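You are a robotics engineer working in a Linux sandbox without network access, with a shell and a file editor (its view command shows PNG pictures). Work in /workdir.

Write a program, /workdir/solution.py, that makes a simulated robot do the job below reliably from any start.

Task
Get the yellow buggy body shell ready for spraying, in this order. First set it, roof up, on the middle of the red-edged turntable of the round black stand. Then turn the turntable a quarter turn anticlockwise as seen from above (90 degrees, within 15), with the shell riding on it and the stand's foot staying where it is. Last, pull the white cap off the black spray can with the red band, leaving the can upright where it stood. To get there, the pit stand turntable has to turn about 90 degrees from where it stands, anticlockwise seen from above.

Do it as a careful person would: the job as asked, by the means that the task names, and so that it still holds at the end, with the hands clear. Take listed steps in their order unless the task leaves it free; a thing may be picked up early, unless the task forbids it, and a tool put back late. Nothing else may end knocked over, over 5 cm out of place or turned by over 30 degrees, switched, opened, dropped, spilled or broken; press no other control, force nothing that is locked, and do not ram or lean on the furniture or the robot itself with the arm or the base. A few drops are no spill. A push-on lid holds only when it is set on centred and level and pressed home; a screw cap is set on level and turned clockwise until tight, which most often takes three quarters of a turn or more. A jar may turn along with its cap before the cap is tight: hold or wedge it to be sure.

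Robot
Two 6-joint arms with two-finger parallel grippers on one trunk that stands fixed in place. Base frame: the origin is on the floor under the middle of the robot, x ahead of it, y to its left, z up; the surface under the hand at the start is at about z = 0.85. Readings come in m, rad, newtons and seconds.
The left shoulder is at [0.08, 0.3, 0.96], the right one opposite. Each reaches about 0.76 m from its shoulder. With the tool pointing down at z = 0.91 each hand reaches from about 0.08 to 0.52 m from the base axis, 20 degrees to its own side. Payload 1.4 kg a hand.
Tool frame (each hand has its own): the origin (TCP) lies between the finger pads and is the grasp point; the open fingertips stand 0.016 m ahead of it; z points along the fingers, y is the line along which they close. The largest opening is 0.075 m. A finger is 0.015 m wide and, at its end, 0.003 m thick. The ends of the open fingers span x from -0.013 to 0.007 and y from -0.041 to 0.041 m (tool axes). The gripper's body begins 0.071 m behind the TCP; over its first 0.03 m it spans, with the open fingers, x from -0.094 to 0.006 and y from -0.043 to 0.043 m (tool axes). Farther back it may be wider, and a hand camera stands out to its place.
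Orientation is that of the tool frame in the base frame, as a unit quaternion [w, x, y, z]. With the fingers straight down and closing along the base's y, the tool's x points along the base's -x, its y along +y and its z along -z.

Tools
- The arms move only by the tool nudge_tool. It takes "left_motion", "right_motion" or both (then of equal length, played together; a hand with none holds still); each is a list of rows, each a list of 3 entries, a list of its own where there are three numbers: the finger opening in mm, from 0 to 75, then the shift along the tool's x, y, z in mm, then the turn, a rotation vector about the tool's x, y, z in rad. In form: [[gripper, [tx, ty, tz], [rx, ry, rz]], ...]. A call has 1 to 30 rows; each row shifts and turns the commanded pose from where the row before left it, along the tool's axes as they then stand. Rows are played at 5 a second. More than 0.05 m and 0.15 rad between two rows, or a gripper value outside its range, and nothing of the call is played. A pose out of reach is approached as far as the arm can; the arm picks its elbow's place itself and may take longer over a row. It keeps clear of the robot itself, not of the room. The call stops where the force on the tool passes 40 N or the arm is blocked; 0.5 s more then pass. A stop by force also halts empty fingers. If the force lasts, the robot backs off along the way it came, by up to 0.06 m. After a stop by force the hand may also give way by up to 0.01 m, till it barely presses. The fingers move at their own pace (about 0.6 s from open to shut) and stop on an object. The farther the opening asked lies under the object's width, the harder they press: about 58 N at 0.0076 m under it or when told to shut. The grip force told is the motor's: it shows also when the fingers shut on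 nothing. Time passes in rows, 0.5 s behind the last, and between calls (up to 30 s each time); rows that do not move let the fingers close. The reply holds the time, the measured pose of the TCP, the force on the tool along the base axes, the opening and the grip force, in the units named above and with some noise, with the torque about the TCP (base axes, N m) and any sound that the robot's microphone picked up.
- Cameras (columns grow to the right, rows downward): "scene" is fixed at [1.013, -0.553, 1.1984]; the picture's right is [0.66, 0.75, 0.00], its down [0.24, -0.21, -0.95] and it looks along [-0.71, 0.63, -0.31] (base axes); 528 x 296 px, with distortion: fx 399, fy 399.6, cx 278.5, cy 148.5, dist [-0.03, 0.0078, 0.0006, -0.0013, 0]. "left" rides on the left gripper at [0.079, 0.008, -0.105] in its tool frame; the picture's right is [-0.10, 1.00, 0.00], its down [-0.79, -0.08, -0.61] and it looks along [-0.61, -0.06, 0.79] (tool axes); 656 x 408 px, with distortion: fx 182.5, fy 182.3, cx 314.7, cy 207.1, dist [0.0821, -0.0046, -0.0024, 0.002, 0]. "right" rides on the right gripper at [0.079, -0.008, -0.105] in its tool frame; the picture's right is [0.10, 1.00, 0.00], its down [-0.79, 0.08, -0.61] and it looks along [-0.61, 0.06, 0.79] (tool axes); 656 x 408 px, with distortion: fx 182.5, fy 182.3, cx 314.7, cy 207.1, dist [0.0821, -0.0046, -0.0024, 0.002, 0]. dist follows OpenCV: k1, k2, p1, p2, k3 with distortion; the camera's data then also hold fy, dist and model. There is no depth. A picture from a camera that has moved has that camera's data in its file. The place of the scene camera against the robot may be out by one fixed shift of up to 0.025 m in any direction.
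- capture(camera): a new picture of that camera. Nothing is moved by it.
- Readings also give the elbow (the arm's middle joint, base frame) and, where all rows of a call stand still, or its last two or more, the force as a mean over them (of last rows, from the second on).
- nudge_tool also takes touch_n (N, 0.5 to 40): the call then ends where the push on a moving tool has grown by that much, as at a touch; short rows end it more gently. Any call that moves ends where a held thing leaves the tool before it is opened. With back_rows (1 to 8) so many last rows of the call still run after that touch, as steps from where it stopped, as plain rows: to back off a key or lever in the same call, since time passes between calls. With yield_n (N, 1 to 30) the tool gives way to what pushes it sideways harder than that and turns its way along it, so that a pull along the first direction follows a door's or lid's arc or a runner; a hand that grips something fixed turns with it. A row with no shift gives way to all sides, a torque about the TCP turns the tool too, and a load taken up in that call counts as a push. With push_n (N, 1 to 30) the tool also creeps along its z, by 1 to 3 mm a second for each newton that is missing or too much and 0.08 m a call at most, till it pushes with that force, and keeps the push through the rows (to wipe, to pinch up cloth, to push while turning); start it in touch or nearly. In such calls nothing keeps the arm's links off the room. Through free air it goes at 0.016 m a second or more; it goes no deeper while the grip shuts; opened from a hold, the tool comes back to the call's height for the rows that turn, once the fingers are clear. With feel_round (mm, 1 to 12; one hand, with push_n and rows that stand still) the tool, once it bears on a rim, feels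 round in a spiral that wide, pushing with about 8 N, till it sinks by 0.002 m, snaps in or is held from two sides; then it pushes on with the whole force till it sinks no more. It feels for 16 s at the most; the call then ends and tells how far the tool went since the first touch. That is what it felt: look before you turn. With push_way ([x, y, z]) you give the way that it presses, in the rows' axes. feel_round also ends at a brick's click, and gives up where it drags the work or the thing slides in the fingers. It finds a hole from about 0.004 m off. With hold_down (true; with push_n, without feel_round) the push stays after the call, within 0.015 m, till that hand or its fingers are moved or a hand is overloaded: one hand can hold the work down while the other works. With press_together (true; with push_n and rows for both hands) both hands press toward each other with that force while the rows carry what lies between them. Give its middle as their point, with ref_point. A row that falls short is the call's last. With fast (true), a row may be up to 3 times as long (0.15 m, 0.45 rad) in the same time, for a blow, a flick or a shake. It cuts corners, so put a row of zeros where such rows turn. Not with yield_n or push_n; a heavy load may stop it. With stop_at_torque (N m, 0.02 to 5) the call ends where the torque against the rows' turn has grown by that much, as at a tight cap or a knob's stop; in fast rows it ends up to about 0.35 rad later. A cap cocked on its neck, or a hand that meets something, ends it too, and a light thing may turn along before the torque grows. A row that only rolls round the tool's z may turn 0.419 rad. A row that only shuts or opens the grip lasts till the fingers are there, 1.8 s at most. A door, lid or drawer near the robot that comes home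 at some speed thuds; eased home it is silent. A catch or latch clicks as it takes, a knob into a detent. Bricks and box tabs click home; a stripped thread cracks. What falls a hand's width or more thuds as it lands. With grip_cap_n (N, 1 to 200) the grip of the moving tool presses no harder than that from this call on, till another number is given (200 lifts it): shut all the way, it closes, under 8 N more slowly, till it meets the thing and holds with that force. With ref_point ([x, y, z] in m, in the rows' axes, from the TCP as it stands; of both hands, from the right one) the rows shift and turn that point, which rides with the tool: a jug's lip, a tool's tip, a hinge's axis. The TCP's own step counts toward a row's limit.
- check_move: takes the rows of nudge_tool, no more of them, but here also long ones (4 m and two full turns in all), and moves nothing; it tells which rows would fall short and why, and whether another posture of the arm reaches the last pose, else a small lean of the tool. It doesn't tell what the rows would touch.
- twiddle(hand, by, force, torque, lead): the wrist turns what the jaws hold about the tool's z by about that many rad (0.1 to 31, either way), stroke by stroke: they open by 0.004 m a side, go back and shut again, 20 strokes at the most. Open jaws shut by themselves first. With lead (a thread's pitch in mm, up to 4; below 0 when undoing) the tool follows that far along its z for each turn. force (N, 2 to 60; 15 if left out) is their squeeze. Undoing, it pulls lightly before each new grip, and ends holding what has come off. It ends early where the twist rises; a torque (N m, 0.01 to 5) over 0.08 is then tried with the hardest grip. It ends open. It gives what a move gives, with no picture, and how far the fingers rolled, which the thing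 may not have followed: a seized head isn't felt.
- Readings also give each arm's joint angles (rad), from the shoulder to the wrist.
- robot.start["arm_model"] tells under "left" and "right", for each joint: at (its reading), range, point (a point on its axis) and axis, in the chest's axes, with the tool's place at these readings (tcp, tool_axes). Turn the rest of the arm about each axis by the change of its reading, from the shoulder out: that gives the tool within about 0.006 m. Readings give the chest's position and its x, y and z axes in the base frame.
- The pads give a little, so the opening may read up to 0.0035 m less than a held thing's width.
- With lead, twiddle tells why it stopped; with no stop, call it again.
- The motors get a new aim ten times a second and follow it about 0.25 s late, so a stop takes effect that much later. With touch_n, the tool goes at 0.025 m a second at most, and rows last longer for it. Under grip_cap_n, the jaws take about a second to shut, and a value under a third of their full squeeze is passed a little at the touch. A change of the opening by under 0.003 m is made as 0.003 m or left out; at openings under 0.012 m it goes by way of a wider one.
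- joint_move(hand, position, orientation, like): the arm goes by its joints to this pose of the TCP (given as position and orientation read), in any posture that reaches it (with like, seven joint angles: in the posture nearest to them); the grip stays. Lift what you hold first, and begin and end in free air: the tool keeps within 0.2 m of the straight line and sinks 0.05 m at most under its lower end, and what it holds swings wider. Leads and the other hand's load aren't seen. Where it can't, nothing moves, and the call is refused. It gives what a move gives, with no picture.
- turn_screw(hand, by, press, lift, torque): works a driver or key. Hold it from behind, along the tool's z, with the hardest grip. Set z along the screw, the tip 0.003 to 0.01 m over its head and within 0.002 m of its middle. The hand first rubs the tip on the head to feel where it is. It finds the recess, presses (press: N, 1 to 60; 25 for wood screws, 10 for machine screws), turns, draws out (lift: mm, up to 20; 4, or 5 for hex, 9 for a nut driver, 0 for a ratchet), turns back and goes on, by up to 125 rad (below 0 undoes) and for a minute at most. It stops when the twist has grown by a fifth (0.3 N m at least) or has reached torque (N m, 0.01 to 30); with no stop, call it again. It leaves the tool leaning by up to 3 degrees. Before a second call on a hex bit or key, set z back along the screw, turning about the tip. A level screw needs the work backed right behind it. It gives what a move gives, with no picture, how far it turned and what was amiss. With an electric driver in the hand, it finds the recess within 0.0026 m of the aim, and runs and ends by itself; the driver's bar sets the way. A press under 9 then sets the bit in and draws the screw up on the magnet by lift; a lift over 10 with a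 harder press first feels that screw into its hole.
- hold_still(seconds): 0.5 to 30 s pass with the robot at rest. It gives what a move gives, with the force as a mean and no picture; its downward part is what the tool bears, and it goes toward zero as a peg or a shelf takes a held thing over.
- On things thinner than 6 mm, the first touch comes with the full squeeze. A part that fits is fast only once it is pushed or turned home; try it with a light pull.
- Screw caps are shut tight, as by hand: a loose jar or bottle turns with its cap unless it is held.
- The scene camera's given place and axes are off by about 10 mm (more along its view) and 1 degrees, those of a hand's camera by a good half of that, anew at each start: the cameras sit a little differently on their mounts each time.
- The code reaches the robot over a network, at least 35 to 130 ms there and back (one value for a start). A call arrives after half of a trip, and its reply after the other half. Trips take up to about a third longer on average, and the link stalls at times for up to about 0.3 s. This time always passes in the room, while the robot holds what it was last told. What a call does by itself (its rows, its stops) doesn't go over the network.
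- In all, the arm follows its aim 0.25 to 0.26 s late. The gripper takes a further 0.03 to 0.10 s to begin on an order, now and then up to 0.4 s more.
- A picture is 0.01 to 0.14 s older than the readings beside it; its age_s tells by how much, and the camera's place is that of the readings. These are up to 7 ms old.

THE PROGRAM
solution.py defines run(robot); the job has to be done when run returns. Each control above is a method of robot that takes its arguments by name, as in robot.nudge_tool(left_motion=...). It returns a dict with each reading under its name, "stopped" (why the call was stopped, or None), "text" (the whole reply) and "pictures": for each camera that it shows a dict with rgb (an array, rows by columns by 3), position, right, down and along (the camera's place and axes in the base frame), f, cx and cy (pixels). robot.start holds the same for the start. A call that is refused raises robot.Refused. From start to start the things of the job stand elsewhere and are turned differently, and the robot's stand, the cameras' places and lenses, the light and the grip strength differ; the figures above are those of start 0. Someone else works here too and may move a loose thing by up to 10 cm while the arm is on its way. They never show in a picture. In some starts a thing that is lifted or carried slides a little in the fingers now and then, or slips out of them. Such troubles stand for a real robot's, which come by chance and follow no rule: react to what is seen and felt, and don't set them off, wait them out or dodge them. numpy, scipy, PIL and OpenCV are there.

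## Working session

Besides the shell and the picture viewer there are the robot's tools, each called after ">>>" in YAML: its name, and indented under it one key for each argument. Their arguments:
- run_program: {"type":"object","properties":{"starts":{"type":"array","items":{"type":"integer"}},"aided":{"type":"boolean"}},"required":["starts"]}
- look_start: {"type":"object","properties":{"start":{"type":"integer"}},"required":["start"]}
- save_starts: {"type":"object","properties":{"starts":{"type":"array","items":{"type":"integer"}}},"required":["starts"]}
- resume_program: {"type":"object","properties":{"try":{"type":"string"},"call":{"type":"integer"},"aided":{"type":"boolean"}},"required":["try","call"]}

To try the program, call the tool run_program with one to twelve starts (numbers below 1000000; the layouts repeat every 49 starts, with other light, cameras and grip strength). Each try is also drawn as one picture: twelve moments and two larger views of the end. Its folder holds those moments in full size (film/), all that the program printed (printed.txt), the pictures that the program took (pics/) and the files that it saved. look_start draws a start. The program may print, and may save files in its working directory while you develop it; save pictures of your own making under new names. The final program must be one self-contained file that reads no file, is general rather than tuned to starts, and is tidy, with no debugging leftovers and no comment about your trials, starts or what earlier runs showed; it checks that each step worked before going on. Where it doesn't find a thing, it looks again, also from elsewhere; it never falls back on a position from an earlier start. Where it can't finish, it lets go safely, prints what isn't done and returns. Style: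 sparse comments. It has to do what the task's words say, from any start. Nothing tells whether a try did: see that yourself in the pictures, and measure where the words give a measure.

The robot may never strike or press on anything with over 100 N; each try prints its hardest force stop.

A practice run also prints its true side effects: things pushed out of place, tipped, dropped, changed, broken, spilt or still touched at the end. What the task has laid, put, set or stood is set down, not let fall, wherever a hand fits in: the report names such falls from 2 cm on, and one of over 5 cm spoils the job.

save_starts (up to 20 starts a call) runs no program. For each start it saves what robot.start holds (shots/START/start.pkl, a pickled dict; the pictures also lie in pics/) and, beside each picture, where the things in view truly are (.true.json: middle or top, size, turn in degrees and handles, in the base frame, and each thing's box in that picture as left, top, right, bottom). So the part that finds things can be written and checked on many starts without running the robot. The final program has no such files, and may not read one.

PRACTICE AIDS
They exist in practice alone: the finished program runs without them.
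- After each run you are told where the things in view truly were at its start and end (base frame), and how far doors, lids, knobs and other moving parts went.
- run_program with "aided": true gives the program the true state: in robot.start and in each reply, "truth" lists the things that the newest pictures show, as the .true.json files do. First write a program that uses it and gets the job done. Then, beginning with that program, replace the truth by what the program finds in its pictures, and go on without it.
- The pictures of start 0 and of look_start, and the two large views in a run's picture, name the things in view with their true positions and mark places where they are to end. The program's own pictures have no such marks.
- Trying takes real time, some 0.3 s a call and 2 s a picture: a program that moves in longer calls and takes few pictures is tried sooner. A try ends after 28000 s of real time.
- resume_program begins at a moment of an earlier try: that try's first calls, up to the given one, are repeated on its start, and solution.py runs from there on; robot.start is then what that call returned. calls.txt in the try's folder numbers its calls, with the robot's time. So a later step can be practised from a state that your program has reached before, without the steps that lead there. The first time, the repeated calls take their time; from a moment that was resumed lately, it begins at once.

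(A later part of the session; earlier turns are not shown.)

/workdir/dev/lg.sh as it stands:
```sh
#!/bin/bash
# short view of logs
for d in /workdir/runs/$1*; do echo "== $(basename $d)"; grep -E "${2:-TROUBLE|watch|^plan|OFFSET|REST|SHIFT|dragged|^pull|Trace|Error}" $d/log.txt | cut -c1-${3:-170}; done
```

>>> run_program:
  starts: [2009,2010,2011,2012,2013,2014,2015,2016,2017,2018,2019,2020]

```text
start 2009: the program ran to its end; ended at 212 s after 123 calls; force stops 0; side effects: none; picture: runs/060_start2009/film.png
truly, at the start (base frame, m): buggy body shell middle [0.542, -0.24, 0.872], turned -157.0 degrees; pit stand top top [0.52, -0.05, 0.902], turned -90.0 degrees; pit stand turntable middle [0.52, -0.05, 0.897], turned to -0.0 degrees (shut 0.0, open 360.0); red spray paint can middle [0.548, 0.181, 0.939], turned -96.0 degrees; lid middle [0.548, 0.181, 1.023], turned -96.0 degrees; pit stand middle [0.52, -0.05, 0.871], turned -90.0 degrees; kitchen scale tare button middle [0.654, 0.185, 0.869], slid to -0.0 (shut 0.0, open 0.002); ribbed front wheel middle [0.688, -0.352, 0.877], turned -3.0 degrees; steering knuckle middle [0.688, -0.358, 0.877], turned to -0.0 degrees (shut -25.0, open 25.0); front suspension arm middle [0.686, -0.386, 0.875], turned to -0.1 degrees (shut -2.0, open 11.0); front suspension arm middle [0.688, -0.463, 0.875], turned to -0.1 degrees (shut -2.0, open 11.0); kitchen scale middle [0.74, 0.24, 0.859], turned -90.0 degrees; steering knuckle middle [0.69, -0.49, 0.877], turned to -0.0 degrees (shut -25.0, open 25.0); tie rod middle [0.705, -0.468, 0.877], slid to -0.0 (shut -0.007, open 0.007); servo tester switch middle [0.722, -0.161, 0.868], slid to 0.0 (shut 0.0, open 0.008); ribbed front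 wheel middle [0.69, -0.5, 0.877], turned 0.0 degrees
truly, at the end (base frame, m): buggy body shell middle [0.527, -0.055, 0.924], turned 45.0 degrees; pit stand top top [0.52, -0.05, 0.902], turned -4.0 degrees; pit stand turntable middle [0.52, -0.05, 0.897], turned to 86.2 degrees (shut 0.0, open 360.0); red spray paint can middle [0.549, 0.181, 0.939], turned -95.0 degrees; lid middle [0.426, 0.109, 0.876], turned -133.0 degrees; ribbed front wheel middle [0.688, -0.352, 0.877], turned -3.0 degrees; steering knuckle middle [0.688, -0.358, 0.877], turned to -0.0 degrees (shut -25.0, open 25.0); front suspension arm middle [0.686, -0.386, 0.875], turned to -0.1 degrees (shut -2.0, open 11.0); pit stand middle [0.52, -0.05, 0.871], turned -90.0 degrees; kitchen scale tare button middle [0.654, 0.185, 0.869], slid to -0.0 (shut 0.0, open 0.002); front suspension arm middle [0.688, -0.463, 0.875], turned to -0.1 degrees (shut -2.0, open 11.0)
truly, parts that move: pit stand turntable turns from 0 (shut) to 360 (open) degrees: -0 at the start, -0.2 to 86.2 on the way, 86.2 at the end; kitchen scale tare button slides from 0 (shut) to 2 (open) mm: -0 at the start, -0 to -0 on the way, -0 at the end; steering knuckle turns from -25 (shut) to 25 (open) degrees: -0 at the start, -0 to -0 on the way, -0 at the end; front suspension arm turns from -2 (shut) to 11 (open) degrees: -0.1 at the start, -0.1 to -0.1 on the way, -0.1 at the end; front suspension arm turns from -2 (shut) to 11 (open) degrees: -0.1 at the start, -0.1 to -0.1 on the way, -0.1 at the end; steering knuckle turns from -25 (shut) to 25 (open) degrees: -0 at the start, -0 to -0 on the way, -0 at the end; tie rod slides from -7 (shut) to 7 (open) mm: -0 at the start, -0 to -0 on the way, -0 at the end;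 servo tester switch slides from 0 (shut) to 8 (open) mm: 0 at the start, 0 to 0 on the way, 0 at the end

start 2010: the program ran to its end; ended at 222 s after 133 calls; force stops 0; side effects: none; picture: runs/060_start2010/film.png
truly, at the start (base frame, m): buggy body shell middle [0.635, -0.245, 0.872], turned -134.0 degrees; pit stand top top [0.62, -0.05, 0.902], turned -90.0 degrees; pit stand turntable middle [0.62, -0.05, 0.897], turned to -0.0 degrees (shut 0.0, open 360.0); red spray paint can middle [0.589, 0.192, 0.939], turned -26.0 degrees; lid middle [0.589, 0.192, 1.023], turned -26.0 degrees; pit stand middle [0.62, -0.05, 0.871], turned -90.0 degrees; kitchen scale tare button middle [0.754, 0.185, 0.869], slid to -0.0 (shut 0.0, open 0.002); ribbed front wheel middle [0.788, -0.352, 0.877], turned -3.0 degrees; front suspension arm middle [0.786, -0.386, 0.875], turned to -0.1 degrees (shut -2.0, open 11.0); front suspension arm middle [0.788, -0.463, 0.875], turned to -0.1 degrees (shut -2.0, open 11.0); steering bellcrank middle [0.814, -0.414, 0.872], turned to -0.0 degrees (shut -25.0, open 25.0); steering knuckle middle [0.79, -0.49, 0.877], turned to -0.0 degrees (shut -25.0, open 25.0); steering bellcrank middle [0.815, -0.434, 0.872], turned to -0.0 degrees (shut -25.0, open 25.0); tie rod middle [0.805, -0.468, 0.877], slid to -0.0 (shut -0.007, open 0.007); pliers middle [0.738, 0.008, 0.858], turned -84.0 degrees; ribbed front wheel middle [0.79, -0.5, 0.877], turned 0.0 degrees
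truly, at the end (base frame, m): buggy body shell middle [0.628, -0.056, 0.924], turned 48.0 degrees; pit stand top top [0.62, -0.05, 0.902], turned 0.0 degrees; pit stand turntable middle [0.62, -0.05, 0.897], turned to 89.6 degrees (shut 0.0, open 360.0); red spray paint can middle [0.589, 0.192, 0.939], turned -26.0 degrees; lid middle [0.498, 0.086, 0.876], turned -47.0 degrees
truly, parts that move: pit stand turntable turns from 0 (shut) to 360 (open) degrees: -0 at the start, -0 to 89.6 on the way, 89.6 at the end; kitchen scale tare button slides from 0 (shut) to 2 (open) mm: -0 at the start, -0 to -0 on the way, -0 at the end; front suspension arm turns from -2 (shut) to 11 (open) degrees: -0.1 at the start, -0.1 to -0.1 on the way, -0.1 at the end; front suspension arm turns from -2 (shut) to 11 (open) degrees: -0.1 at the start, -0.1 to -0.1 on the way, -0.1 at the end; steering bellcrank turns from -25 (shut) to 25 (open) degrees: -0 at the start, -0 to -0 on the way, -0 at the end; steering knuckle turns from -25 (shut) to 25 (open) degrees: -0 at the start, -0 to -0 on the way, -0 at the end; steering bellcrank turns from -25 (shut) to 25 (open) degrees: -0 at the start, -0 to -0 on the way, -0 at the end; tie rod slides from -7 (shut) to 7 (open) mm: -0 at the start, -0 to -0 on the way, -0 at the end

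start 2011: the program ran to its end; ended at 264 s after 166 calls; force stops 0; side effects: none; picture: runs/060_start2011/film.png
truly, at the start (base frame, m): buggy body shell middle [0.538, -0.158, 0.872], turned -94.0 degrees; pit stand top top [0.52, 0.0, 0.902], turned -90.0 degrees; pit stand turntable middle [0.52, 0.0, 0.897], turned to -0.0 degrees (shut 0.0, open 360.0); red spray paint can middle [0.468, 0.209, 0.939], turned -73.0 degrees; lid middle [0.468, 0.209, 1.023], turned -73.0 degrees; front suspension arm middle [0.686, -0.336, 0.875], turned to -0.1 degrees (shut -2.0, open 11.0); ribbed front wheel middle [0.688, -0.302, 0.877], turned -3.0 degrees; front suspension arm middle [0.688, -0.413, 0.875], turned to -0.1 degrees (shut -2.0, open 11.0); steering rack middle [0.702, -0.374, 0.87], slid to -0.0 (shut -0.007, open 0.007); steering bellcrank middle [0.714, -0.364, 0.872], turned to -0.0 degrees (shut -25.0, open 25.0); pit stand middle [0.52, 0.0, 0.871], turned -90.0 degrees; steering bellcrank middle [0.715, -0.384, 0.872], turned to -0.0 degrees (shut -25.0, open 25.0); ribbed front wheel middle [0.69, -0.45, 0.877], turned 0.0 degrees; tie rod middle [0.705, -0.418, 0.877], slid to -0.0 (shut -0.007, open 0.007); kitchen scale tare button middle [0.654, 0.235, 0.869], slid to -0.0 (shut 0.0, open 0.002); servo lead middle [0.763, -0.334, 0.872]
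truly, at the end (base frame, m): buggy body shell middle [0.526, -0.005, 0.924], turned 52.0 degrees; pit stand top top [0.52, 0.0, 0.902], turned 1.0 degrees; pit stand turntable middle [0.52, 0.0, 0.897], turned to 91.2 degrees (shut 0.0, open 360.0); red spray paint can middle [0.468, 0.209, 0.939], turned -73.0 degrees; lid middle [0.44, -0.111, 0.876], turned -120.0 degrees; kitchen scale tare button middle [0.654, 0.235, 0.869], slid to -0.0 (shut 0.0, open 0.002); front suspension arm middle [0.686, -0.336, 0.875], turned to -0.1 degrees (shut -2.0, open 11.0); ribbed front wheel middle [0.688, -0.302, 0.877], turned -3.0 degrees; front suspension arm middle [0.688, -0.413, 0.875], turned to -0.1 degrees (shut -2.0, open 11.0); ribbed front wheel middle [0.69, -0.45, 0.877], turned 0.0 degrees; steering rack middle [0.702, -0.374, 0.87], slid to -0.0 (shut -0.007, open 0.007)
truly, parts that move: pit stand turntable turns from 0 (shut) to 360 (open) degrees: -0 at the start, -9.8 to 91.2 on the way, 91.2 at the end; front suspension arm turns from -2 (shut) to 11 (open) degrees: -0.1 at the start, -0.1 to -0.1 on the way, -0.1 at the end; front suspension arm turns from -2 (shut) to 11 (open) degrees: -0.1 at the start, -0.1 to -0.1 on the way, -0.1 at the end; steering rack slides from -7 (shut) to 7 (open) mm: -0 at the start, -0 to -0 on the way, -0 at the end; steering bellcrank turns from -25 (shut) to 25 (open) degrees: -0 at the start, -0 to -0 on the way, -0 at the end; steering bellcrank turns from -25 (shut) to 25 (open) degrees: -0 at the start, -0 to -0 on the way, -0 at the end; tie rod slides from -7 (shut) to 7 (open) mm: -0 at the start, -0 to -0 on the way, -0 at the end; kitchen scale tare button slides from 0 (shut) to 2 (open) mm: -0 at the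 start, -0 to -0 on the way, -0 at the end
TROUBLE the right hand does not get to its place

start 2012: the program ran to its end; ended at 289 s after 176 calls; force stops 0; side effects: none; picture: runs/060_start2012/film.png
truly, at the start (base frame, m): buggy body shell middle [0.669, -0.139, 0.872], turned -89.0 degrees; pit stand top top [0.62, 0.0, 0.902], turned -90.0 degrees; pit stand turntable middle [0.62, 0.0, 0.897], turned to -0.0 degrees (shut 0.0, open 360.0); red spray paint can middle [0.554, 0.221, 0.939], turned 75.0 degrees; lid middle [0.554, 0.221, 1.023], turned 75.0 degrees; kitchen scale tare button middle [0.754, 0.235, 0.869], slid to -0.0 (shut 0.0, open 0.002); pit stand middle [0.62, 0.0, 0.871], turned -90.0 degrees; ribbed front wheel middle [0.788, -0.302, 0.877], turned -3.0 degrees; wheel nut middle [0.788, -0.293, 0.878], turned -3.0 degrees; pliers middle [0.738, 0.058, 0.858], turned -84.0 degrees; ribbed front wheel middle [0.79, -0.45, 0.877], turned 0.0 degrees; kitchen scale middle [0.84, 0.29, 0.859], turned -90.0 degrees
truly, at the end (base frame, m): buggy body shell middle [0.628, -0.003, 0.924], turned 51.0 degrees; pit stand top top [0.62, 0.0, 0.902], turned 3.0 degrees; pit stand turntable middle [0.62, 0.0, 0.897], turned to 92.5 degrees (shut 0.0, open 360.0); red spray paint can middle [0.542, 0.202, 0.939], turned 69.0 degrees; lid middle [0.536, -0.115, 0.876], turned 34.0 degrees
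truly, parts that move: pit stand turntable turns from 0 (shut) to 360 (open) degrees: -0 at the start, -0.3 to 92.5 on the way, 92.5 at the end; kitchen scale tare button slides from 0 (shut) to 2 (open) mm: -0 at the start, -0 to -0 on the way, -0 at the end; servo tester switch slides from 0 (shut) to 8 (open) mm: 0 at the start, 0 to 0 on the way, 0 at the end; servo tester knob turns from -70 (shut) to 70 (open) degrees: -0 at the start, -0 to -0 on the way, -0 at the end; front suspension arm turns from -2 (shut) to 11 (open) degrees: -0.1 at the start, -0.1 to -0.1 on the way, -0.1 at the end; front suspension arm turns from -2 (shut) to 11 (open) degrees: -0.1 at the start, -0.1 to -0.1 on the way, -0.1 at the end; front suspension arm turns from -2 (shut) to 11 (open) degrees: -0.1 at the start, -0.1 to -0.1 on the way, -0.1 at the end; steering knuckle turns from -25 (shut) to 25 (open) degrees: -0 at the start, -0 to -0 on the way, -0 at the end
TROUBLE a move was stopped: stopped in row 13 (right hand): the held thing left the tool; the commanded pose is now the measured one
TROUBLE a move was stopped: stopped in row 6 (right hand): the held thing left the tool; the commanded pose is now the measured one

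start 2013: the program ran to its end; ended at 205 s after 127 calls; force stops 0; side effects: none; picture: runs/060_start2013/film.png
truly, at the start (base frame, m): buggy body shell middle [0.627, -0.279, 0.872], turned -90.0 degrees; pit stand top top [0.57, -0.05, 0.902], turned -90.0 degrees; pit stand turntable middle [0.57, -0.05, 0.897], turned to -0.0 degrees (shut 0.0, open 360.0); red spray paint can middle [0.511, 0.163, 0.939], turned -139.0 degrees; lid middle [0.511, 0.163, 1.023], turned -139.0 degrees; pit stand middle [0.57, -0.05, 0.871], turned -90.0 degrees; kitchen scale tare button middle [0.704, 0.185, 0.869], slid to -0.0 (shut 0.0, open 0.002); ribbed front wheel middle [0.738, -0.352, 0.877], turned -3.0 degrees; front suspension arm middle [0.736, -0.386, 0.875], turned to -0.1 degrees (shut -2.0, open 11.0); tie rod middle [0.752, -0.381, 0.877], slid to -0.0 (shut -0.007, open 0.007); front suspension arm middle [0.738, -0.463, 0.875], turned to -0.1 degrees (shut -2.0, open 11.0); steering knuckle middle [0.74, -0.49, 0.877], turned to -0.0 degrees (shut -25.0, open 25.0); tie rod middle [0.755, -0.468, 0.877], slid to -0.0 (shut -0.007, open 0.007); ribbed front wheel middle [0.74, -0.5, 0.877], turned 0.0 degrees; kitchen scale middle [0.79, 0.24, 0.859], turned -90.0 degrees; servo tester switch middle [0.772, -0.161, 0.868], slid to 0.0 (shut 0.0, open 0.008)
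truly, at the end (base frame, m): buggy body shell middle [0.577, -0.055, 0.924], turned 52.0 degrees; pit stand top top [0.57, -0.05, 0.902], turned 3.0 degrees; pit stand turntable middle [0.57, -0.05, 0.897], turned to 93.3 degrees (shut 0.0, open 360.0); red spray paint can middle [0.512, 0.163, 0.939], turned -140.0 degrees; lid middle [0.483, -0.178, 0.876], turned 171.0 degrees
truly, parts that move: pit stand turntable turns from 0 (shut) to 360 (open) degrees: -0 at the start, -0.2 to 93.3 on the way, 93.3 at the end; kitchen scale tare button slides from 0 (shut) to 2 (open) mm: -0 at the start, -0 to -0 on the way, -0 at the end; front suspension arm turns from -2 (shut) to 11 (open) degrees: -0.1 at the start, -0.1 to -0.1 on the way, -0.1 at the end; tie rod slides from -7 (shut) to 7 (open) mm: -0 at the start, -0 to -0 on the way, -0 at the end; front suspension arm turns from -2 (shut) to 11 (open) degrees: -0.1 at the start, -0.1 to -0.1 on the way, -0.1 at the end; steering knuckle turns from -25 (shut) to 25 (open) degrees: -0 at the start, -0 to -0 on the way, -0 at the end; servo tester switch slides from 0 (shut) to 8 (open) mm: 0 at the start, 0 to 0 on the way, 0 at the end; servo tester knob turns from -70 (shut) to 70 (open) degrees: -0 at the start, -0 to -0 on the way, -0 at the end

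start 2014: the program ran to its end; ended at 203 s after 126 calls; force stops 0; side effects: none; picture: runs/060_start2014/film.png
truly, at the start (base frame, m): buggy body shell middle [0.58, -0.271, 0.872], turned -82.0 degrees; pit stand top top [0.57, -0.05, 0.902], turned -90.0 degrees; pit stand turntable middle [0.57, -0.05, 0.897], turned to -0.0 degrees (shut 0.0, open 360.0); red spray paint can middle [0.465, 0.091, 0.939], turned -118.0 degrees; lid middle [0.465, 0.091, 1.023], turned -118.0 degrees; pit stand middle [0.57, -0.05, 0.871], turned -90.0 degrees; kitchen scale tare button middle [0.704, 0.185, 0.869], slid to -0.0 (shut 0.0, open 0.002); ribbed front wheel middle [0.738, -0.352, 0.877], turned -3.0 degrees; kitchen scale middle [0.79, 0.24, 0.859], turned -90.0 degrees; pliers middle [0.688, 0.008, 0.858], turned -84.0 degrees; servo tester switch middle [0.772, -0.161, 0.868], slid to 0.0 (shut 0.0, open 0.008); servo tester knob middle [0.789, -0.165, 0.872], turned to -0.0 degrees (shut -70.0, open 70.0); servo tester middle [0.79, -0.165, 0.86], turned -90.0 degrees
truly, at the end (base frame, m): buggy body shell middle [0.587, -0.06, 0.924], turned 55.0 degrees; pit stand top top [0.57, -0.05, 0.902], turned 5.0 degrees; pit stand turntable middle [0.57, -0.05, 0.897], turned to 94.5 degrees (shut 0.0, open 360.0); red spray paint can middle [0.465, 0.091, 0.939], turned -118.0 degrees; lid middle [0.487, -0.178, 0.876], turned -167.0 degrees
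truly, parts that move: pit stand turntable turns from 0 (shut) to 360 (open) degrees: -0 at the start, -0.2 to 94.5 on the way, 94.5 at the end; kitchen scale tare button slides from 0 (shut) to 2 (open) mm: -0 at the start, -0 to -0 on the way, -0 at the end; servo tester switch slides from 0 (shut) to 8 (open) mm: 0 at the start, 0 to 0 on the way, 0 at the end; servo tester knob turns from -70 (shut) to 70 (open) degrees: -0 at the start, -0 to -0 on the way, -0 at the end; front suspension arm turns from -2 (shut) to 11 (open) degrees: -0.1 at the start, -0.1 to -0.1 on the way, -0.1 at the end; front suspension arm turns from -2 (shut) to 11 (open) degrees: -0.1 at the start, -0.1 to -0.1 on the way, -0.1 at the end; steering knuckle turns from -25 (shut) to 25 (open) degrees: -0 at the start, -0 to -0 on the way, -0 at the end; rear suspension arm turns from -2 (shut) to 11 (open) degrees: -0.1 at the start, -0.1 to -0.1 on the way, -0.1 at the end

start 2015: the simulator could not run this start; take another

start 2016: the program ran to its end; ended at 309 s after 181 calls; force stops 0; side effects: none; picture: runs/060_start2016/film.png
truly, at the start (base frame, m): buggy body shell middle [0.521, -0.271, 0.872], turned -114.0 degrees; pit stand top top [0.57, -0.05, 0.902], turned -90.0 degrees; pit stand turntable middle [0.57, -0.05, 0.897], turned to -0.0 degrees (shut 0.0, open 360.0); red spray paint can middle [0.605, 0.251, 0.939], turned -31.0 degrees; lid middle [0.605, 0.251, 1.023], turned -31.0 degrees; pit stand middle [0.57, -0.05, 0.871], turned -90.0 degrees; kitchen scale middle [0.79, 0.24, 0.859], turned -90.0 degrees; pliers middle [0.688, 0.008, 0.858], turned -84.0 degrees; ribbed front wheel middle [0.74, -0.5, 0.877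], turned 0.0 degrees; front suspension arm middle [0.738, -0.463, 0.875], turned to -0.1 degrees (shut -2.0, open 11.0); tie rod middle [0.755, -0.468, 0.877], slid to -0.0 (shut -0.007, open 0.007); ribbed front wheel middle [0.738, -0.352, 0.877], turned -3.0 degrees; steering bellcrank middle [0.765, -0.434, 0.872], turned to -0.0 degrees (shut -25.0, open 25.0); steering bellcrank middle [0.764, -0.414, 0.872], turned to -0.0 degrees (shut -25.0, open 25.0); drag link middle [0.778, -0.442, 0.879], slid to -0.0 (shut -0.006, open 0.006)
truly, at the end (base frame, m): buggy body shell middle [0.578, -0.055, 0.924], turned 48.0 degrees; pit stand top top [0.57, -0.05, 0.902], turned -2.0 degrees; pit stand turntable middle [0.57, -0.05, 0.897], turned to 87.8 degrees (shut 0.0, open 360.0); red spray paint can middle [0.612, 0.253, 0.939], turned -30.0 degrees; lid middle [0.529, -0.187, 0.876], turned -95.0 degrees
truly, parts that move: pit stand turntable turns from 0 (shut) to 360 (open) degrees: -0 at the start, -0.7 to 87.8 on the way, 87.8 at the end; front suspension arm turns from -2 (shut) to 11 (open) degrees: -0.1 at the start, -0.1 to -0.1 on the way, -0.1 at the end; tie rod slides from -7 (shut) to 7 (open) mm: -0 at the start, -0 to -0 on the way, -0 at the end; steering bellcrank turns from -25 (shut) to 25 (open) degrees: -0 at the start, -0 to -0 on the way, -0 at the end; steering bellcrank turns from -25 (shut) to 25 (open) degrees: -0 at the start, -0 to -0 on the way, -0 at the end; drag link slides from -6 (shut) to 6 (open) mm: -0 at the start, -0 to -0 on the way, -0 at the end; kitchen scale tare button slides from 0 (shut) to 2 (open) mm: -0 at the start, -0 to -0 on the way, -0 at the end; servo tester switch slides from 0 (shut) to 8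 (open) mm: 0 at the start, 0 to 0 on the way, 0 at the end

start 2017: the program ran to its end; ended at 256 s after 156 calls; force stops 0; side effects: none; picture: runs/060_start2017/film.png
truly, at the start (base frame, m): buggy body shell middle [0.631, -0.327, 0.872], turned -7.0 degrees; pit stand top top [0.62, -0.05, 0.902], turned -90.0 degrees; pit stand turntable middle [0.62, -0.05, 0.897], turned to -0.0 degrees (shut 0.0, open 360.0); red spray paint can middle [0.603, 0.161, 0.939], turned 123.0 degrees; lid middle [0.603, 0.161, 1.023], turned 123.0 degrees; pit stand middle [0.62, -0.05, 0.871], turned -90.0 degrees; kitchen scale tare button middle [0.754, 0.185, 0.869], slid to -0.0 (shut 0.0, open 0.002); ribbed front wheel middle [0.788, -0.352, 0.877], turned -3.0 degrees; front suspension arm middle [0.786, -0.386, 0.875], turned to -0.1 degrees (shut -2.0, open 11.0); front suspension arm middle [0.788, -0.463, 0.875], turned to -0.1 degrees (shut -2.0, open 11.0); steering bellcrank middle [0.814, -0.414, 0.872], turned to -0.0 degrees (shut -25.0, open 25.0); steering knuckle middle [0.79, -0.49, 0.877], turned to -0.0 degrees (shut -25.0, open 25.0); pliers middle [0.738, 0.008, 0.858], turned -84.0 degrees; steering bellcrank middle [0.815, -0.434, 0.872], turned to -0.0 degrees (shut -25.0, open 25.0); tie rod middle [0.805, -0.468, 0.877], slid to -0.0 (shut -0.007, open 0.007); ribbed front wheel middle [0.79, -0.5, 0.877], turned 0.0 degrees
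truly, at the end (base frame, m): buggy body shell middle [0.628, -0.056, 0.924], turned 45.0 degrees; pit stand top top [0.62, -0.05, 0.902], turned -2.0 degrees; pit stand turntable middle [0.62, -0.05, 0.897], turned to 88.0 degrees (shut 0.0, open 360.0); red spray paint can middle [0.583, 0.149, 0.939], turned 106.0 degrees; lid middle [0.55, -0.176, 0.876], turned 89.0 degrees
truly, parts that move: pit stand turntable turns from 0 (shut) to 360 (open) degrees: -0 at the start, -0 to 88 on the way, 88 at the end; kitchen scale tare button slides from 0 (shut) to 2 (open) mm: -0 at the start, -0 to -0 on the way, -0 at the end; front suspension arm turns from -2 (shut) to 11 (open) degrees: -0.1 at the start, -0.1 to -0.1 on the way, -0.1 at the end; front suspension arm turns from -2 (shut) to 11 (open) degrees: -0.1 at the start, -0.1 to -0.1 on the way, -0.1 at the end; steering bellcrank turns from -25 (shut) to 25 (open) degrees: -0 at the start, -0 to -0 on the way, -0 at the end; steering knuckle turns from -25 (shut) to 25 (open) degrees: -0 at the start, -0 to -0 on the way, -0 at the end; steering bellcrank turns from -25 (shut) to 25 (open) degrees: -0 at the start, -0 to -0 on the way, -0 at the end; tie rod slides from -7 (shut) to 7 (open) mm: -0 at the start, -0 to -0 on the way, -0 at the end

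start 2018: the program ran to its end; ended at 228 s after 130 calls; force stops 0; side effects: none; picture: runs/060_start2018/film.png
truly, at the start (base frame, m): buggy body shell middle [0.542, -0.242, 0.872], turned -170.0 degrees; pit stand top top [0.52, -0.05, 0.902], turned -90.0 degrees; pit stand turntable middle [0.52, -0.05, 0.897], turned to -0.0 degrees (shut 0.0, open 360.0); red spray paint can middle [0.437, 0.255, 0.939], turned -29.0 degrees; lid middle [0.437, 0.255, 1.023], turned -29.0 degrees; kitchen scale tare button middle [0.654, 0.185, 0.869], slid to -0.0 (shut 0.0, open 0.002); kitchen scale middle [0.74, 0.24, 0.859], turned -90.0 degrees; pit stand middle [0.52, -0.05, 0.871], turned -90.0 degrees; ribbed front wheel middle [0.688, -0.352, 0.877], turned -3.0 degrees; front suspension arm middle [0.686, -0.386, 0.875], turned to -0.1 degrees (shut -2.0, open 11.0); pliers middle [0.638, 0.008, 0.858], turned -84.0 degrees; tie rod middle [0.702, -0.381, 0.877], slid to -0.0 (shut -0.007, open 0.007); front suspension arm middle [0.688, -0.463, 0.875], turned to -0.1 degrees (shut -2.0, open 11.0); steering knuckle middle [0.69, -0.49, 0.877], turned to -0.0 degrees (shut -25.0, open 25.0); tie rod middle [0.705, -0.468, 0.877], slid to -0.0 (shut -0.007, open 0.007); servo tester switch middle [0.722, -0.161, 0.868], slid to 0.0 (shut 0.0, open 0.008)
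truly, at the end (base frame, m): buggy body shell middle [0.528, -0.054, 0.924], turned 47.0 degrees; pit stand top top [0.52, -0.05, 0.902], turned -3.0 degrees; pit stand turntable middle [0.52, -0.05, 0.897], turned to 86.9 degrees (shut 0.0, open 360.0); red spray paint can middle [0.437, 0.255, 0.939], turned -29.0 degrees; lid middle [0.429, 0.108, 0.876], turned -87.0 degrees; ribbed front wheel middle [0.688, -0.352, 0.877], turned -3.0 degrees; front suspension arm middle [0.686, -0.386, 0.875], turned to -0.1 degrees (shut -2.0, open 11.0); pit stand middle [0.52, -0.05, 0.871], turned -90.0 degrees; kitchen scale tare button middle [0.654, 0.185, 0.869], slid to -0.0 (shut 0.0, open 0.002); front suspension arm middle [0.688, -0.463, 0.875], turned to -0.1 degrees (shut -2.0, open 11.0); ribbed front wheel middle [0.69, -0.5, 0.877], turned 0.0 degrees
truly, parts that move: pit stand turntable turns from 0 (shut) to 360 (open) degrees: -0 at the start, -0 to 86.9 on the way, 86.9 at the end; kitchen scale tare button slides from 0 (shut) to 2 (open) mm: -0 at the start, -0 to -0 on the way, -0 at the end; front suspension arm turns from -2 (shut) to 11 (open) degrees: -0.1 at the start, -0.1 to -0.1 on the way, -0.1 at the end; tie rod slides from -7 (shut) to 7 (open) mm: -0 at the start, -0 to -0 on the way, -0 at the end; front suspension arm turns from -2 (shut) to 11 (open) degrees: -0.1 at the start, -0.1 to -0.1 on the way, -0.1 at the end; steering knuckle turns from -25 (shut) to 25 (open) degrees: -0 at the start, -0 to -0 on the way, -0 at the end; servo tester switch slides from 0 (shut) to 8 (open) mm: 0 at the start, 0 to 0 on the way, 0 at the end; servo tester knob turns from -70 (shut) to 70 (open) degrees: -0 at the start, -0 to -0 on the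 way, -0 at the end

start 2019: the program ran to its end; ended at 816 s after 359 calls; force stops 0; side effects: shell tipped; picture: runs/060_start2019/film.png
truly, at the start (base frame, m): buggy body shell middle [0.544, -0.255, 0.872], turned -172.0 degrees; pit stand top top [0.57, -0.05, 0.902], turned -90.0 degrees; pit stand turntable middle [0.57, -0.05, 0.897], turned to -0.0 degrees (shut 0.0, open 360.0); red spray paint can middle [0.501, 0.094, 0.939], turned -168.0 degrees; lid middle [0.501, 0.094, 1.023], turned -168.0 degrees; pit stand middle [0.57, -0.05, 0.871], turned -90.0 degrees; kitchen scale tare button middle [0.704, 0.185, 0.869], slid to -0.0 (shut 0.0, open 0.002); ribbed front wheel middle [0.738, -0.352, 0.877], turned -3.0 degrees; front suspension arm middle [0.736, -0.386, 0.875], turned to -0.1 degrees (shut -2.0, open 11.0); front suspension arm middle [0.738, -0.463, 0.875], turned to -0.1 degrees (shut -2.0, open 11.0); steering bellcrank middle [0.764, -0.414, 0.872], turned to -0.0 degrees (shut -25.0, open 25.0); steering bellcrank middle [0.765, -0.434, 0.872], turned to -0.0 degrees (shut -25.0, open 25.0); tie rod middle [0.755, -0.468, 0.877], slid to -0.0 (shut -0.007, open 0.007); kitchen scale middle [0.79, 0.24, 0.859], turned -90.0 degrees; pliers middle [0.688, 0.008, 0.858], turned -84.0 degrees; ribbed front wheel middle [0.74, -0.5, 0.877], turned 0.0 degrees
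truly, at the end (base frame, m): buggy body shell middle [0.561, -0.088, 0.9], turned 73.0 degrees; pit stand top top [0.578, -0.047, 0.902], turned 3.0 degrees; pit stand turntable middle [0.578, -0.047, 0.897], turned to 91.5 degrees (shut 0.0, open 360.0); red spray paint can middle [0.501, 0.094, 0.939], turned -168.0 degrees; lid middle [0.483, -0.194, 0.876], turned 134.0 degrees
truly, parts that move: pit stand turntable turns from 0 (shut) to 360 (open) degrees: -0 at the start, -0 to 91.6 on the way, 91.5 at the end; kitchen scale tare button slides from 0 (shut) to 2 (open) mm: -0 at the start, -0 to -0 on the way, -0 at the end; front suspension arm turns from -2 (shut) to 11 (open) degrees: -0.1 at the start, -0.1 to -0.1 on the way, -0.1 at the end; front suspension arm turns from -2 (shut) to 11 (open) degrees: -0.1 at the start, -0.1 to -0.1 on the way, -0.1 at the end; steering bellcrank turns from -25 (shut) to 25 (open) degrees: -0 at the start, -0 to -0 on the way, -0 at the end; steering bellcrank turns from -25 (shut) to 25 (open) degrees: -0 at the start, -0 to -0 on the way, -0 at the end; tie rod slides from -7 (shut) to 7 (open) mm: -0 at the start, -0 to -0 on the way, -0 at the end; servo tester switch slides from 0 (shut) to 8 (open) mm: 0 at the start, 0 to 0 on the way, 0 at the end
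TROUBLE the shell came off the turntable
TROUBLE the shell could not be set on the middle of the turntable
TROUBLE the shell could not be set on the middle of the turntable
TROUBLE the shell could not be set on the middle of the turntable
TROUBLE the shell could not be set on the middle of the turntable
TROUBLE the shell could not be set on the middle of the turntable
TROUBLE the stand could not be measured
TROUBLE the shell could not be set on the middle of the turntable
TROUBLE the shell could not be set on the middle of the turntable
TROUBLE the shell could not be set on the middle of the turntable
TROUBLE the stand could not be measured
Not finished (the stand could not be measured): the shell is not seen in place at the end

start 2020: the program ran to its end; ended at 280 s after 167 calls; force stops 0; side effects: none; picture: runs/060_start2020/film.png
truly, at the start (base frame, m): buggy body shell middle [0.537, -0.189, 0.872], turned -92.0 degrees; pit stand top top [0.57, 0.0, 0.902], turned -90.0 degrees; pit stand turntable middle [0.57, 0.0, 0.897], turned to -0.0 degrees (shut 0.0, open 360.0); red spray paint can middle [0.602, 0.213, 0.939], turned 132.0 degrees; lid middle [0.602, 0.213, 1.023], turned 132.0 degrees; kitchen scale tare button middle [0.704, 0.235, 0.869], slid to -0.0 (shut 0.0, open 0.002); front suspension arm middle [0.736, -0.336, 0.875], turned to -0.1 degrees (shut -2.0, open 11.0); ribbed front wheel middle [0.738, -0.302, 0.877], turned -3.0 degrees; pit stand middle [0.57, 0.0, 0.871], turned -90.0 degrees; front suspension arm middle [0.738, -0.413, 0.875], turned to -0.1 degrees (shut -2.0, open 11.0); pliers middle [0.688, 0.058, 0.858], turned -84.0 degrees; steering bellcrank middle [0.764, -0.364, 0.872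], turned to -0.0 degrees (shut -25.0, open 25.0); ribbed front wheel middle [0.74, -0.45, 0.877], turned 0.0 degrees; tie rod middle [0.755, -0.418, 0.877], slid to -0.0 (shut -0.007, open 0.007); steering bellcrank middle [0.765, -0.384, 0.872], turned to -0.0 degrees (shut -25.0, open 25.0); kitchen scale middle [0.79, 0.29, 0.859], turned -90.0 degrees
truly, at the end (base frame, m): buggy body shell middle [0.579, -0.009, 0.924], turned 49.0 degrees; pit stand top top [0.57, 0.0, 0.902], turned 2.0 degrees; pit stand turntable middle [0.57, 0.0, 0.897], turned to 91.8 degrees (shut 0.0, open 360.0); red spray paint can middle [0.6, 0.21, 0.939], turned 132.0 degrees; lid middle [0.544, -0.144, 0.876], turned 77.0 degrees
truly, parts that move: pit stand turntable turns from 0 (shut) to 360 (open) degrees: -0 at the start, -0 to 91.8 on the way, 91.8 at the end; kitchen scale tare button slides from 0 (shut) to 2 (open) mm: -0 at the start, -0 to -0 on the way, -0 at the end; front suspension arm turns from -2 (shut) to 11 (open) degrees: -0.1 at the start, -0.1 to -0.1 on the way, -0.1 at the end; front suspension arm turns from -2 (shut) to 11 (open) degrees: -0.1 at the start, -0.1 to -0.1 on the way, -0.1 at the end; steering bellcrank turns from -25 (shut) to 25 (open) degrees: -0 at the start, -0 to -0 on the way, -0 at the end; tie rod slides from -7 (shut) to 7 (open) mm: -0 at the start, -0 to -0 on the way, -0 at the end; steering bellcrank turns from -25 (shut) to 25 (open) degrees: -0 at the start, -0 to -0 on the way, -0 at the end; servo tester switch slides from 0 (shut) to 8 (open) mm: 0 at the start, 0 to 0 on the way, 0 at the end
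```

```bash
cd /workdir; dev/lg.sh 060 "TROUBLE|leaning|OFFSET|Trace|Error|SHIFT|MISS" 110 | tr '\n' ';' | sed 's/;==/\n==/g'
```

```text
== 060_start2009;  spot can MISS;  spot can MISS;OFFSET [-7.  -1.6];  spot can MISS;OFFSET [-8.9 -2.5];  spot can MISS;OFFSET [-8.1 -2.1]
== 060_start2010;  spot can MISS;OFFSET [-6.6 -0.3];OFFSET [-9.7 -1.9];OFFSET [-8.9  0.4]
== 060_start2011;  spot can MISS;TROUBLE the right hand does not get to its place;  spot can MISS;OFFSET [-6.7 -0.1];OFFSET [-7.5 -1. ];OFFSET [-7.5 -2.5]
== 060_start2012;TROUBLE a move was stopped: stopped in row 13 (right hand): the held thing left the tool; the commanded pose i;TROUBLE a move was stopped: stopped in row 6 (right hand): the held thing left the tool; the commanded pose is;  spot can MISS;  spot can MISS;OFFSET [-6.4 -1.9];OFFSET [-8.  -2.9];OFFSET [-7.9 -2.6]
== 060_start2013;  spot can MISS;OFFSET [-7.1 -0.8];OFFSET [-8.5 -1.1];OFFSET [-8.5 -0.4]
== 060_start2014;OFFSET [-17.6  -1.4];  spot can MISS;OFFSET [-19.1  -1.9];OFFSET [-19.4  -2. ]
== 060_start2016;  spot can MISS;  spot can MISS;  spot can MISS;OFFSET [-7.3 -1.2];OFFSET [-8.9 -2.4];SHIFT [-0.03  -0.135];  spot can MISS;OFFSET [-8.7 -1.4]
== 060_start2017;  spot can MISS;  spot can MISS;OFFSET [-9.2 -0.7];  spot can MISS;OFFSET [-9.7 -1.4];OFFSET [-9.7 -1.3]
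== 060_start2018;OFFSET [-7.3 -2.9];OFFSET [-8.7 -2.6];OFFSET [-8.6 -3.1]
== 060_start2019;  spot can MISS;OFFSET [-14.1  -1.1];  leaning 1.2 0;  spot shell MISS;  leaning 1.2 0;  spot shell MISS;  leaning 1.71 0;TROUBLE the shell came off the turntable;  leaning 1.81 0;  spot stand MISS;  leaning 1.87 0;TROUBLE the shell could not be set on the middle of the turntable;  leaning 1.85 0;  spot stand MISS;  spot stand MISS;  leaning 1.85 0;TROUBLE the shell could not be set on the middle of the turntable;  leaning 1.86 0;  spot stand MISS;  spot stand MISS;  leaning 1.86 0;TROUBLE the shell could not be set on the middle of the turntable;  leaning 1.86 1.21;  spot stand MISS;  spot stand MISS;  leaning 1.88 1.2;TROUBLE the shell could not be set on the middle of the turntable;  leaning 1.87 0;  spot stand MISS;  spot stand MISS;  leaning 1.86 0;TROUBLE the shell could not be set on the middle of the turntable;  leaning 1.87 0;  spot stand MISS;  spot stand MISS;  spot stand MISS;  spot stand MISS;  spot stand MISS;  spot stand MISS;  spot stand MISS;  spot stand MISS;TROUBLE the stand could not be measured;  leaning 1.82 0;  spot stand MISS;  spot stand MISS;  spot stand MISS;  leaning 1.87 0;TROUBLE the shell could not be set on the middle of the turntable;  leaning 1.81 0;  spot stand MISS;  spot stand MISS;  leaning 1.85 0;TROUBLE the shell could not be set on the middle of the turntable;  leaning 1.82 1.21;  spot stand MISS;  leaning 1.82 1.2;TROUBLE the shell could not be set on the middle of the turntable;  leaning 1.86 0;  spot stand MISS;  spot stand MISS;  spot stand MISS;  spot stand MISS;  spot stand MISS;  spot stand MISS;  spot stand MISS;TROUBLE the stand could not be measured
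== 060_start2020;  spot can MISS;  spot can MISS;  leaning 1.2 1.37;  spot can MISS;OFFSET [-10.8   1.9];  spot can MISS;OFFSET [-12.6   0.1];SHIFT [-0.045 -0.045];  spot can MISS;OFFSET [-12.7   0.9];
```

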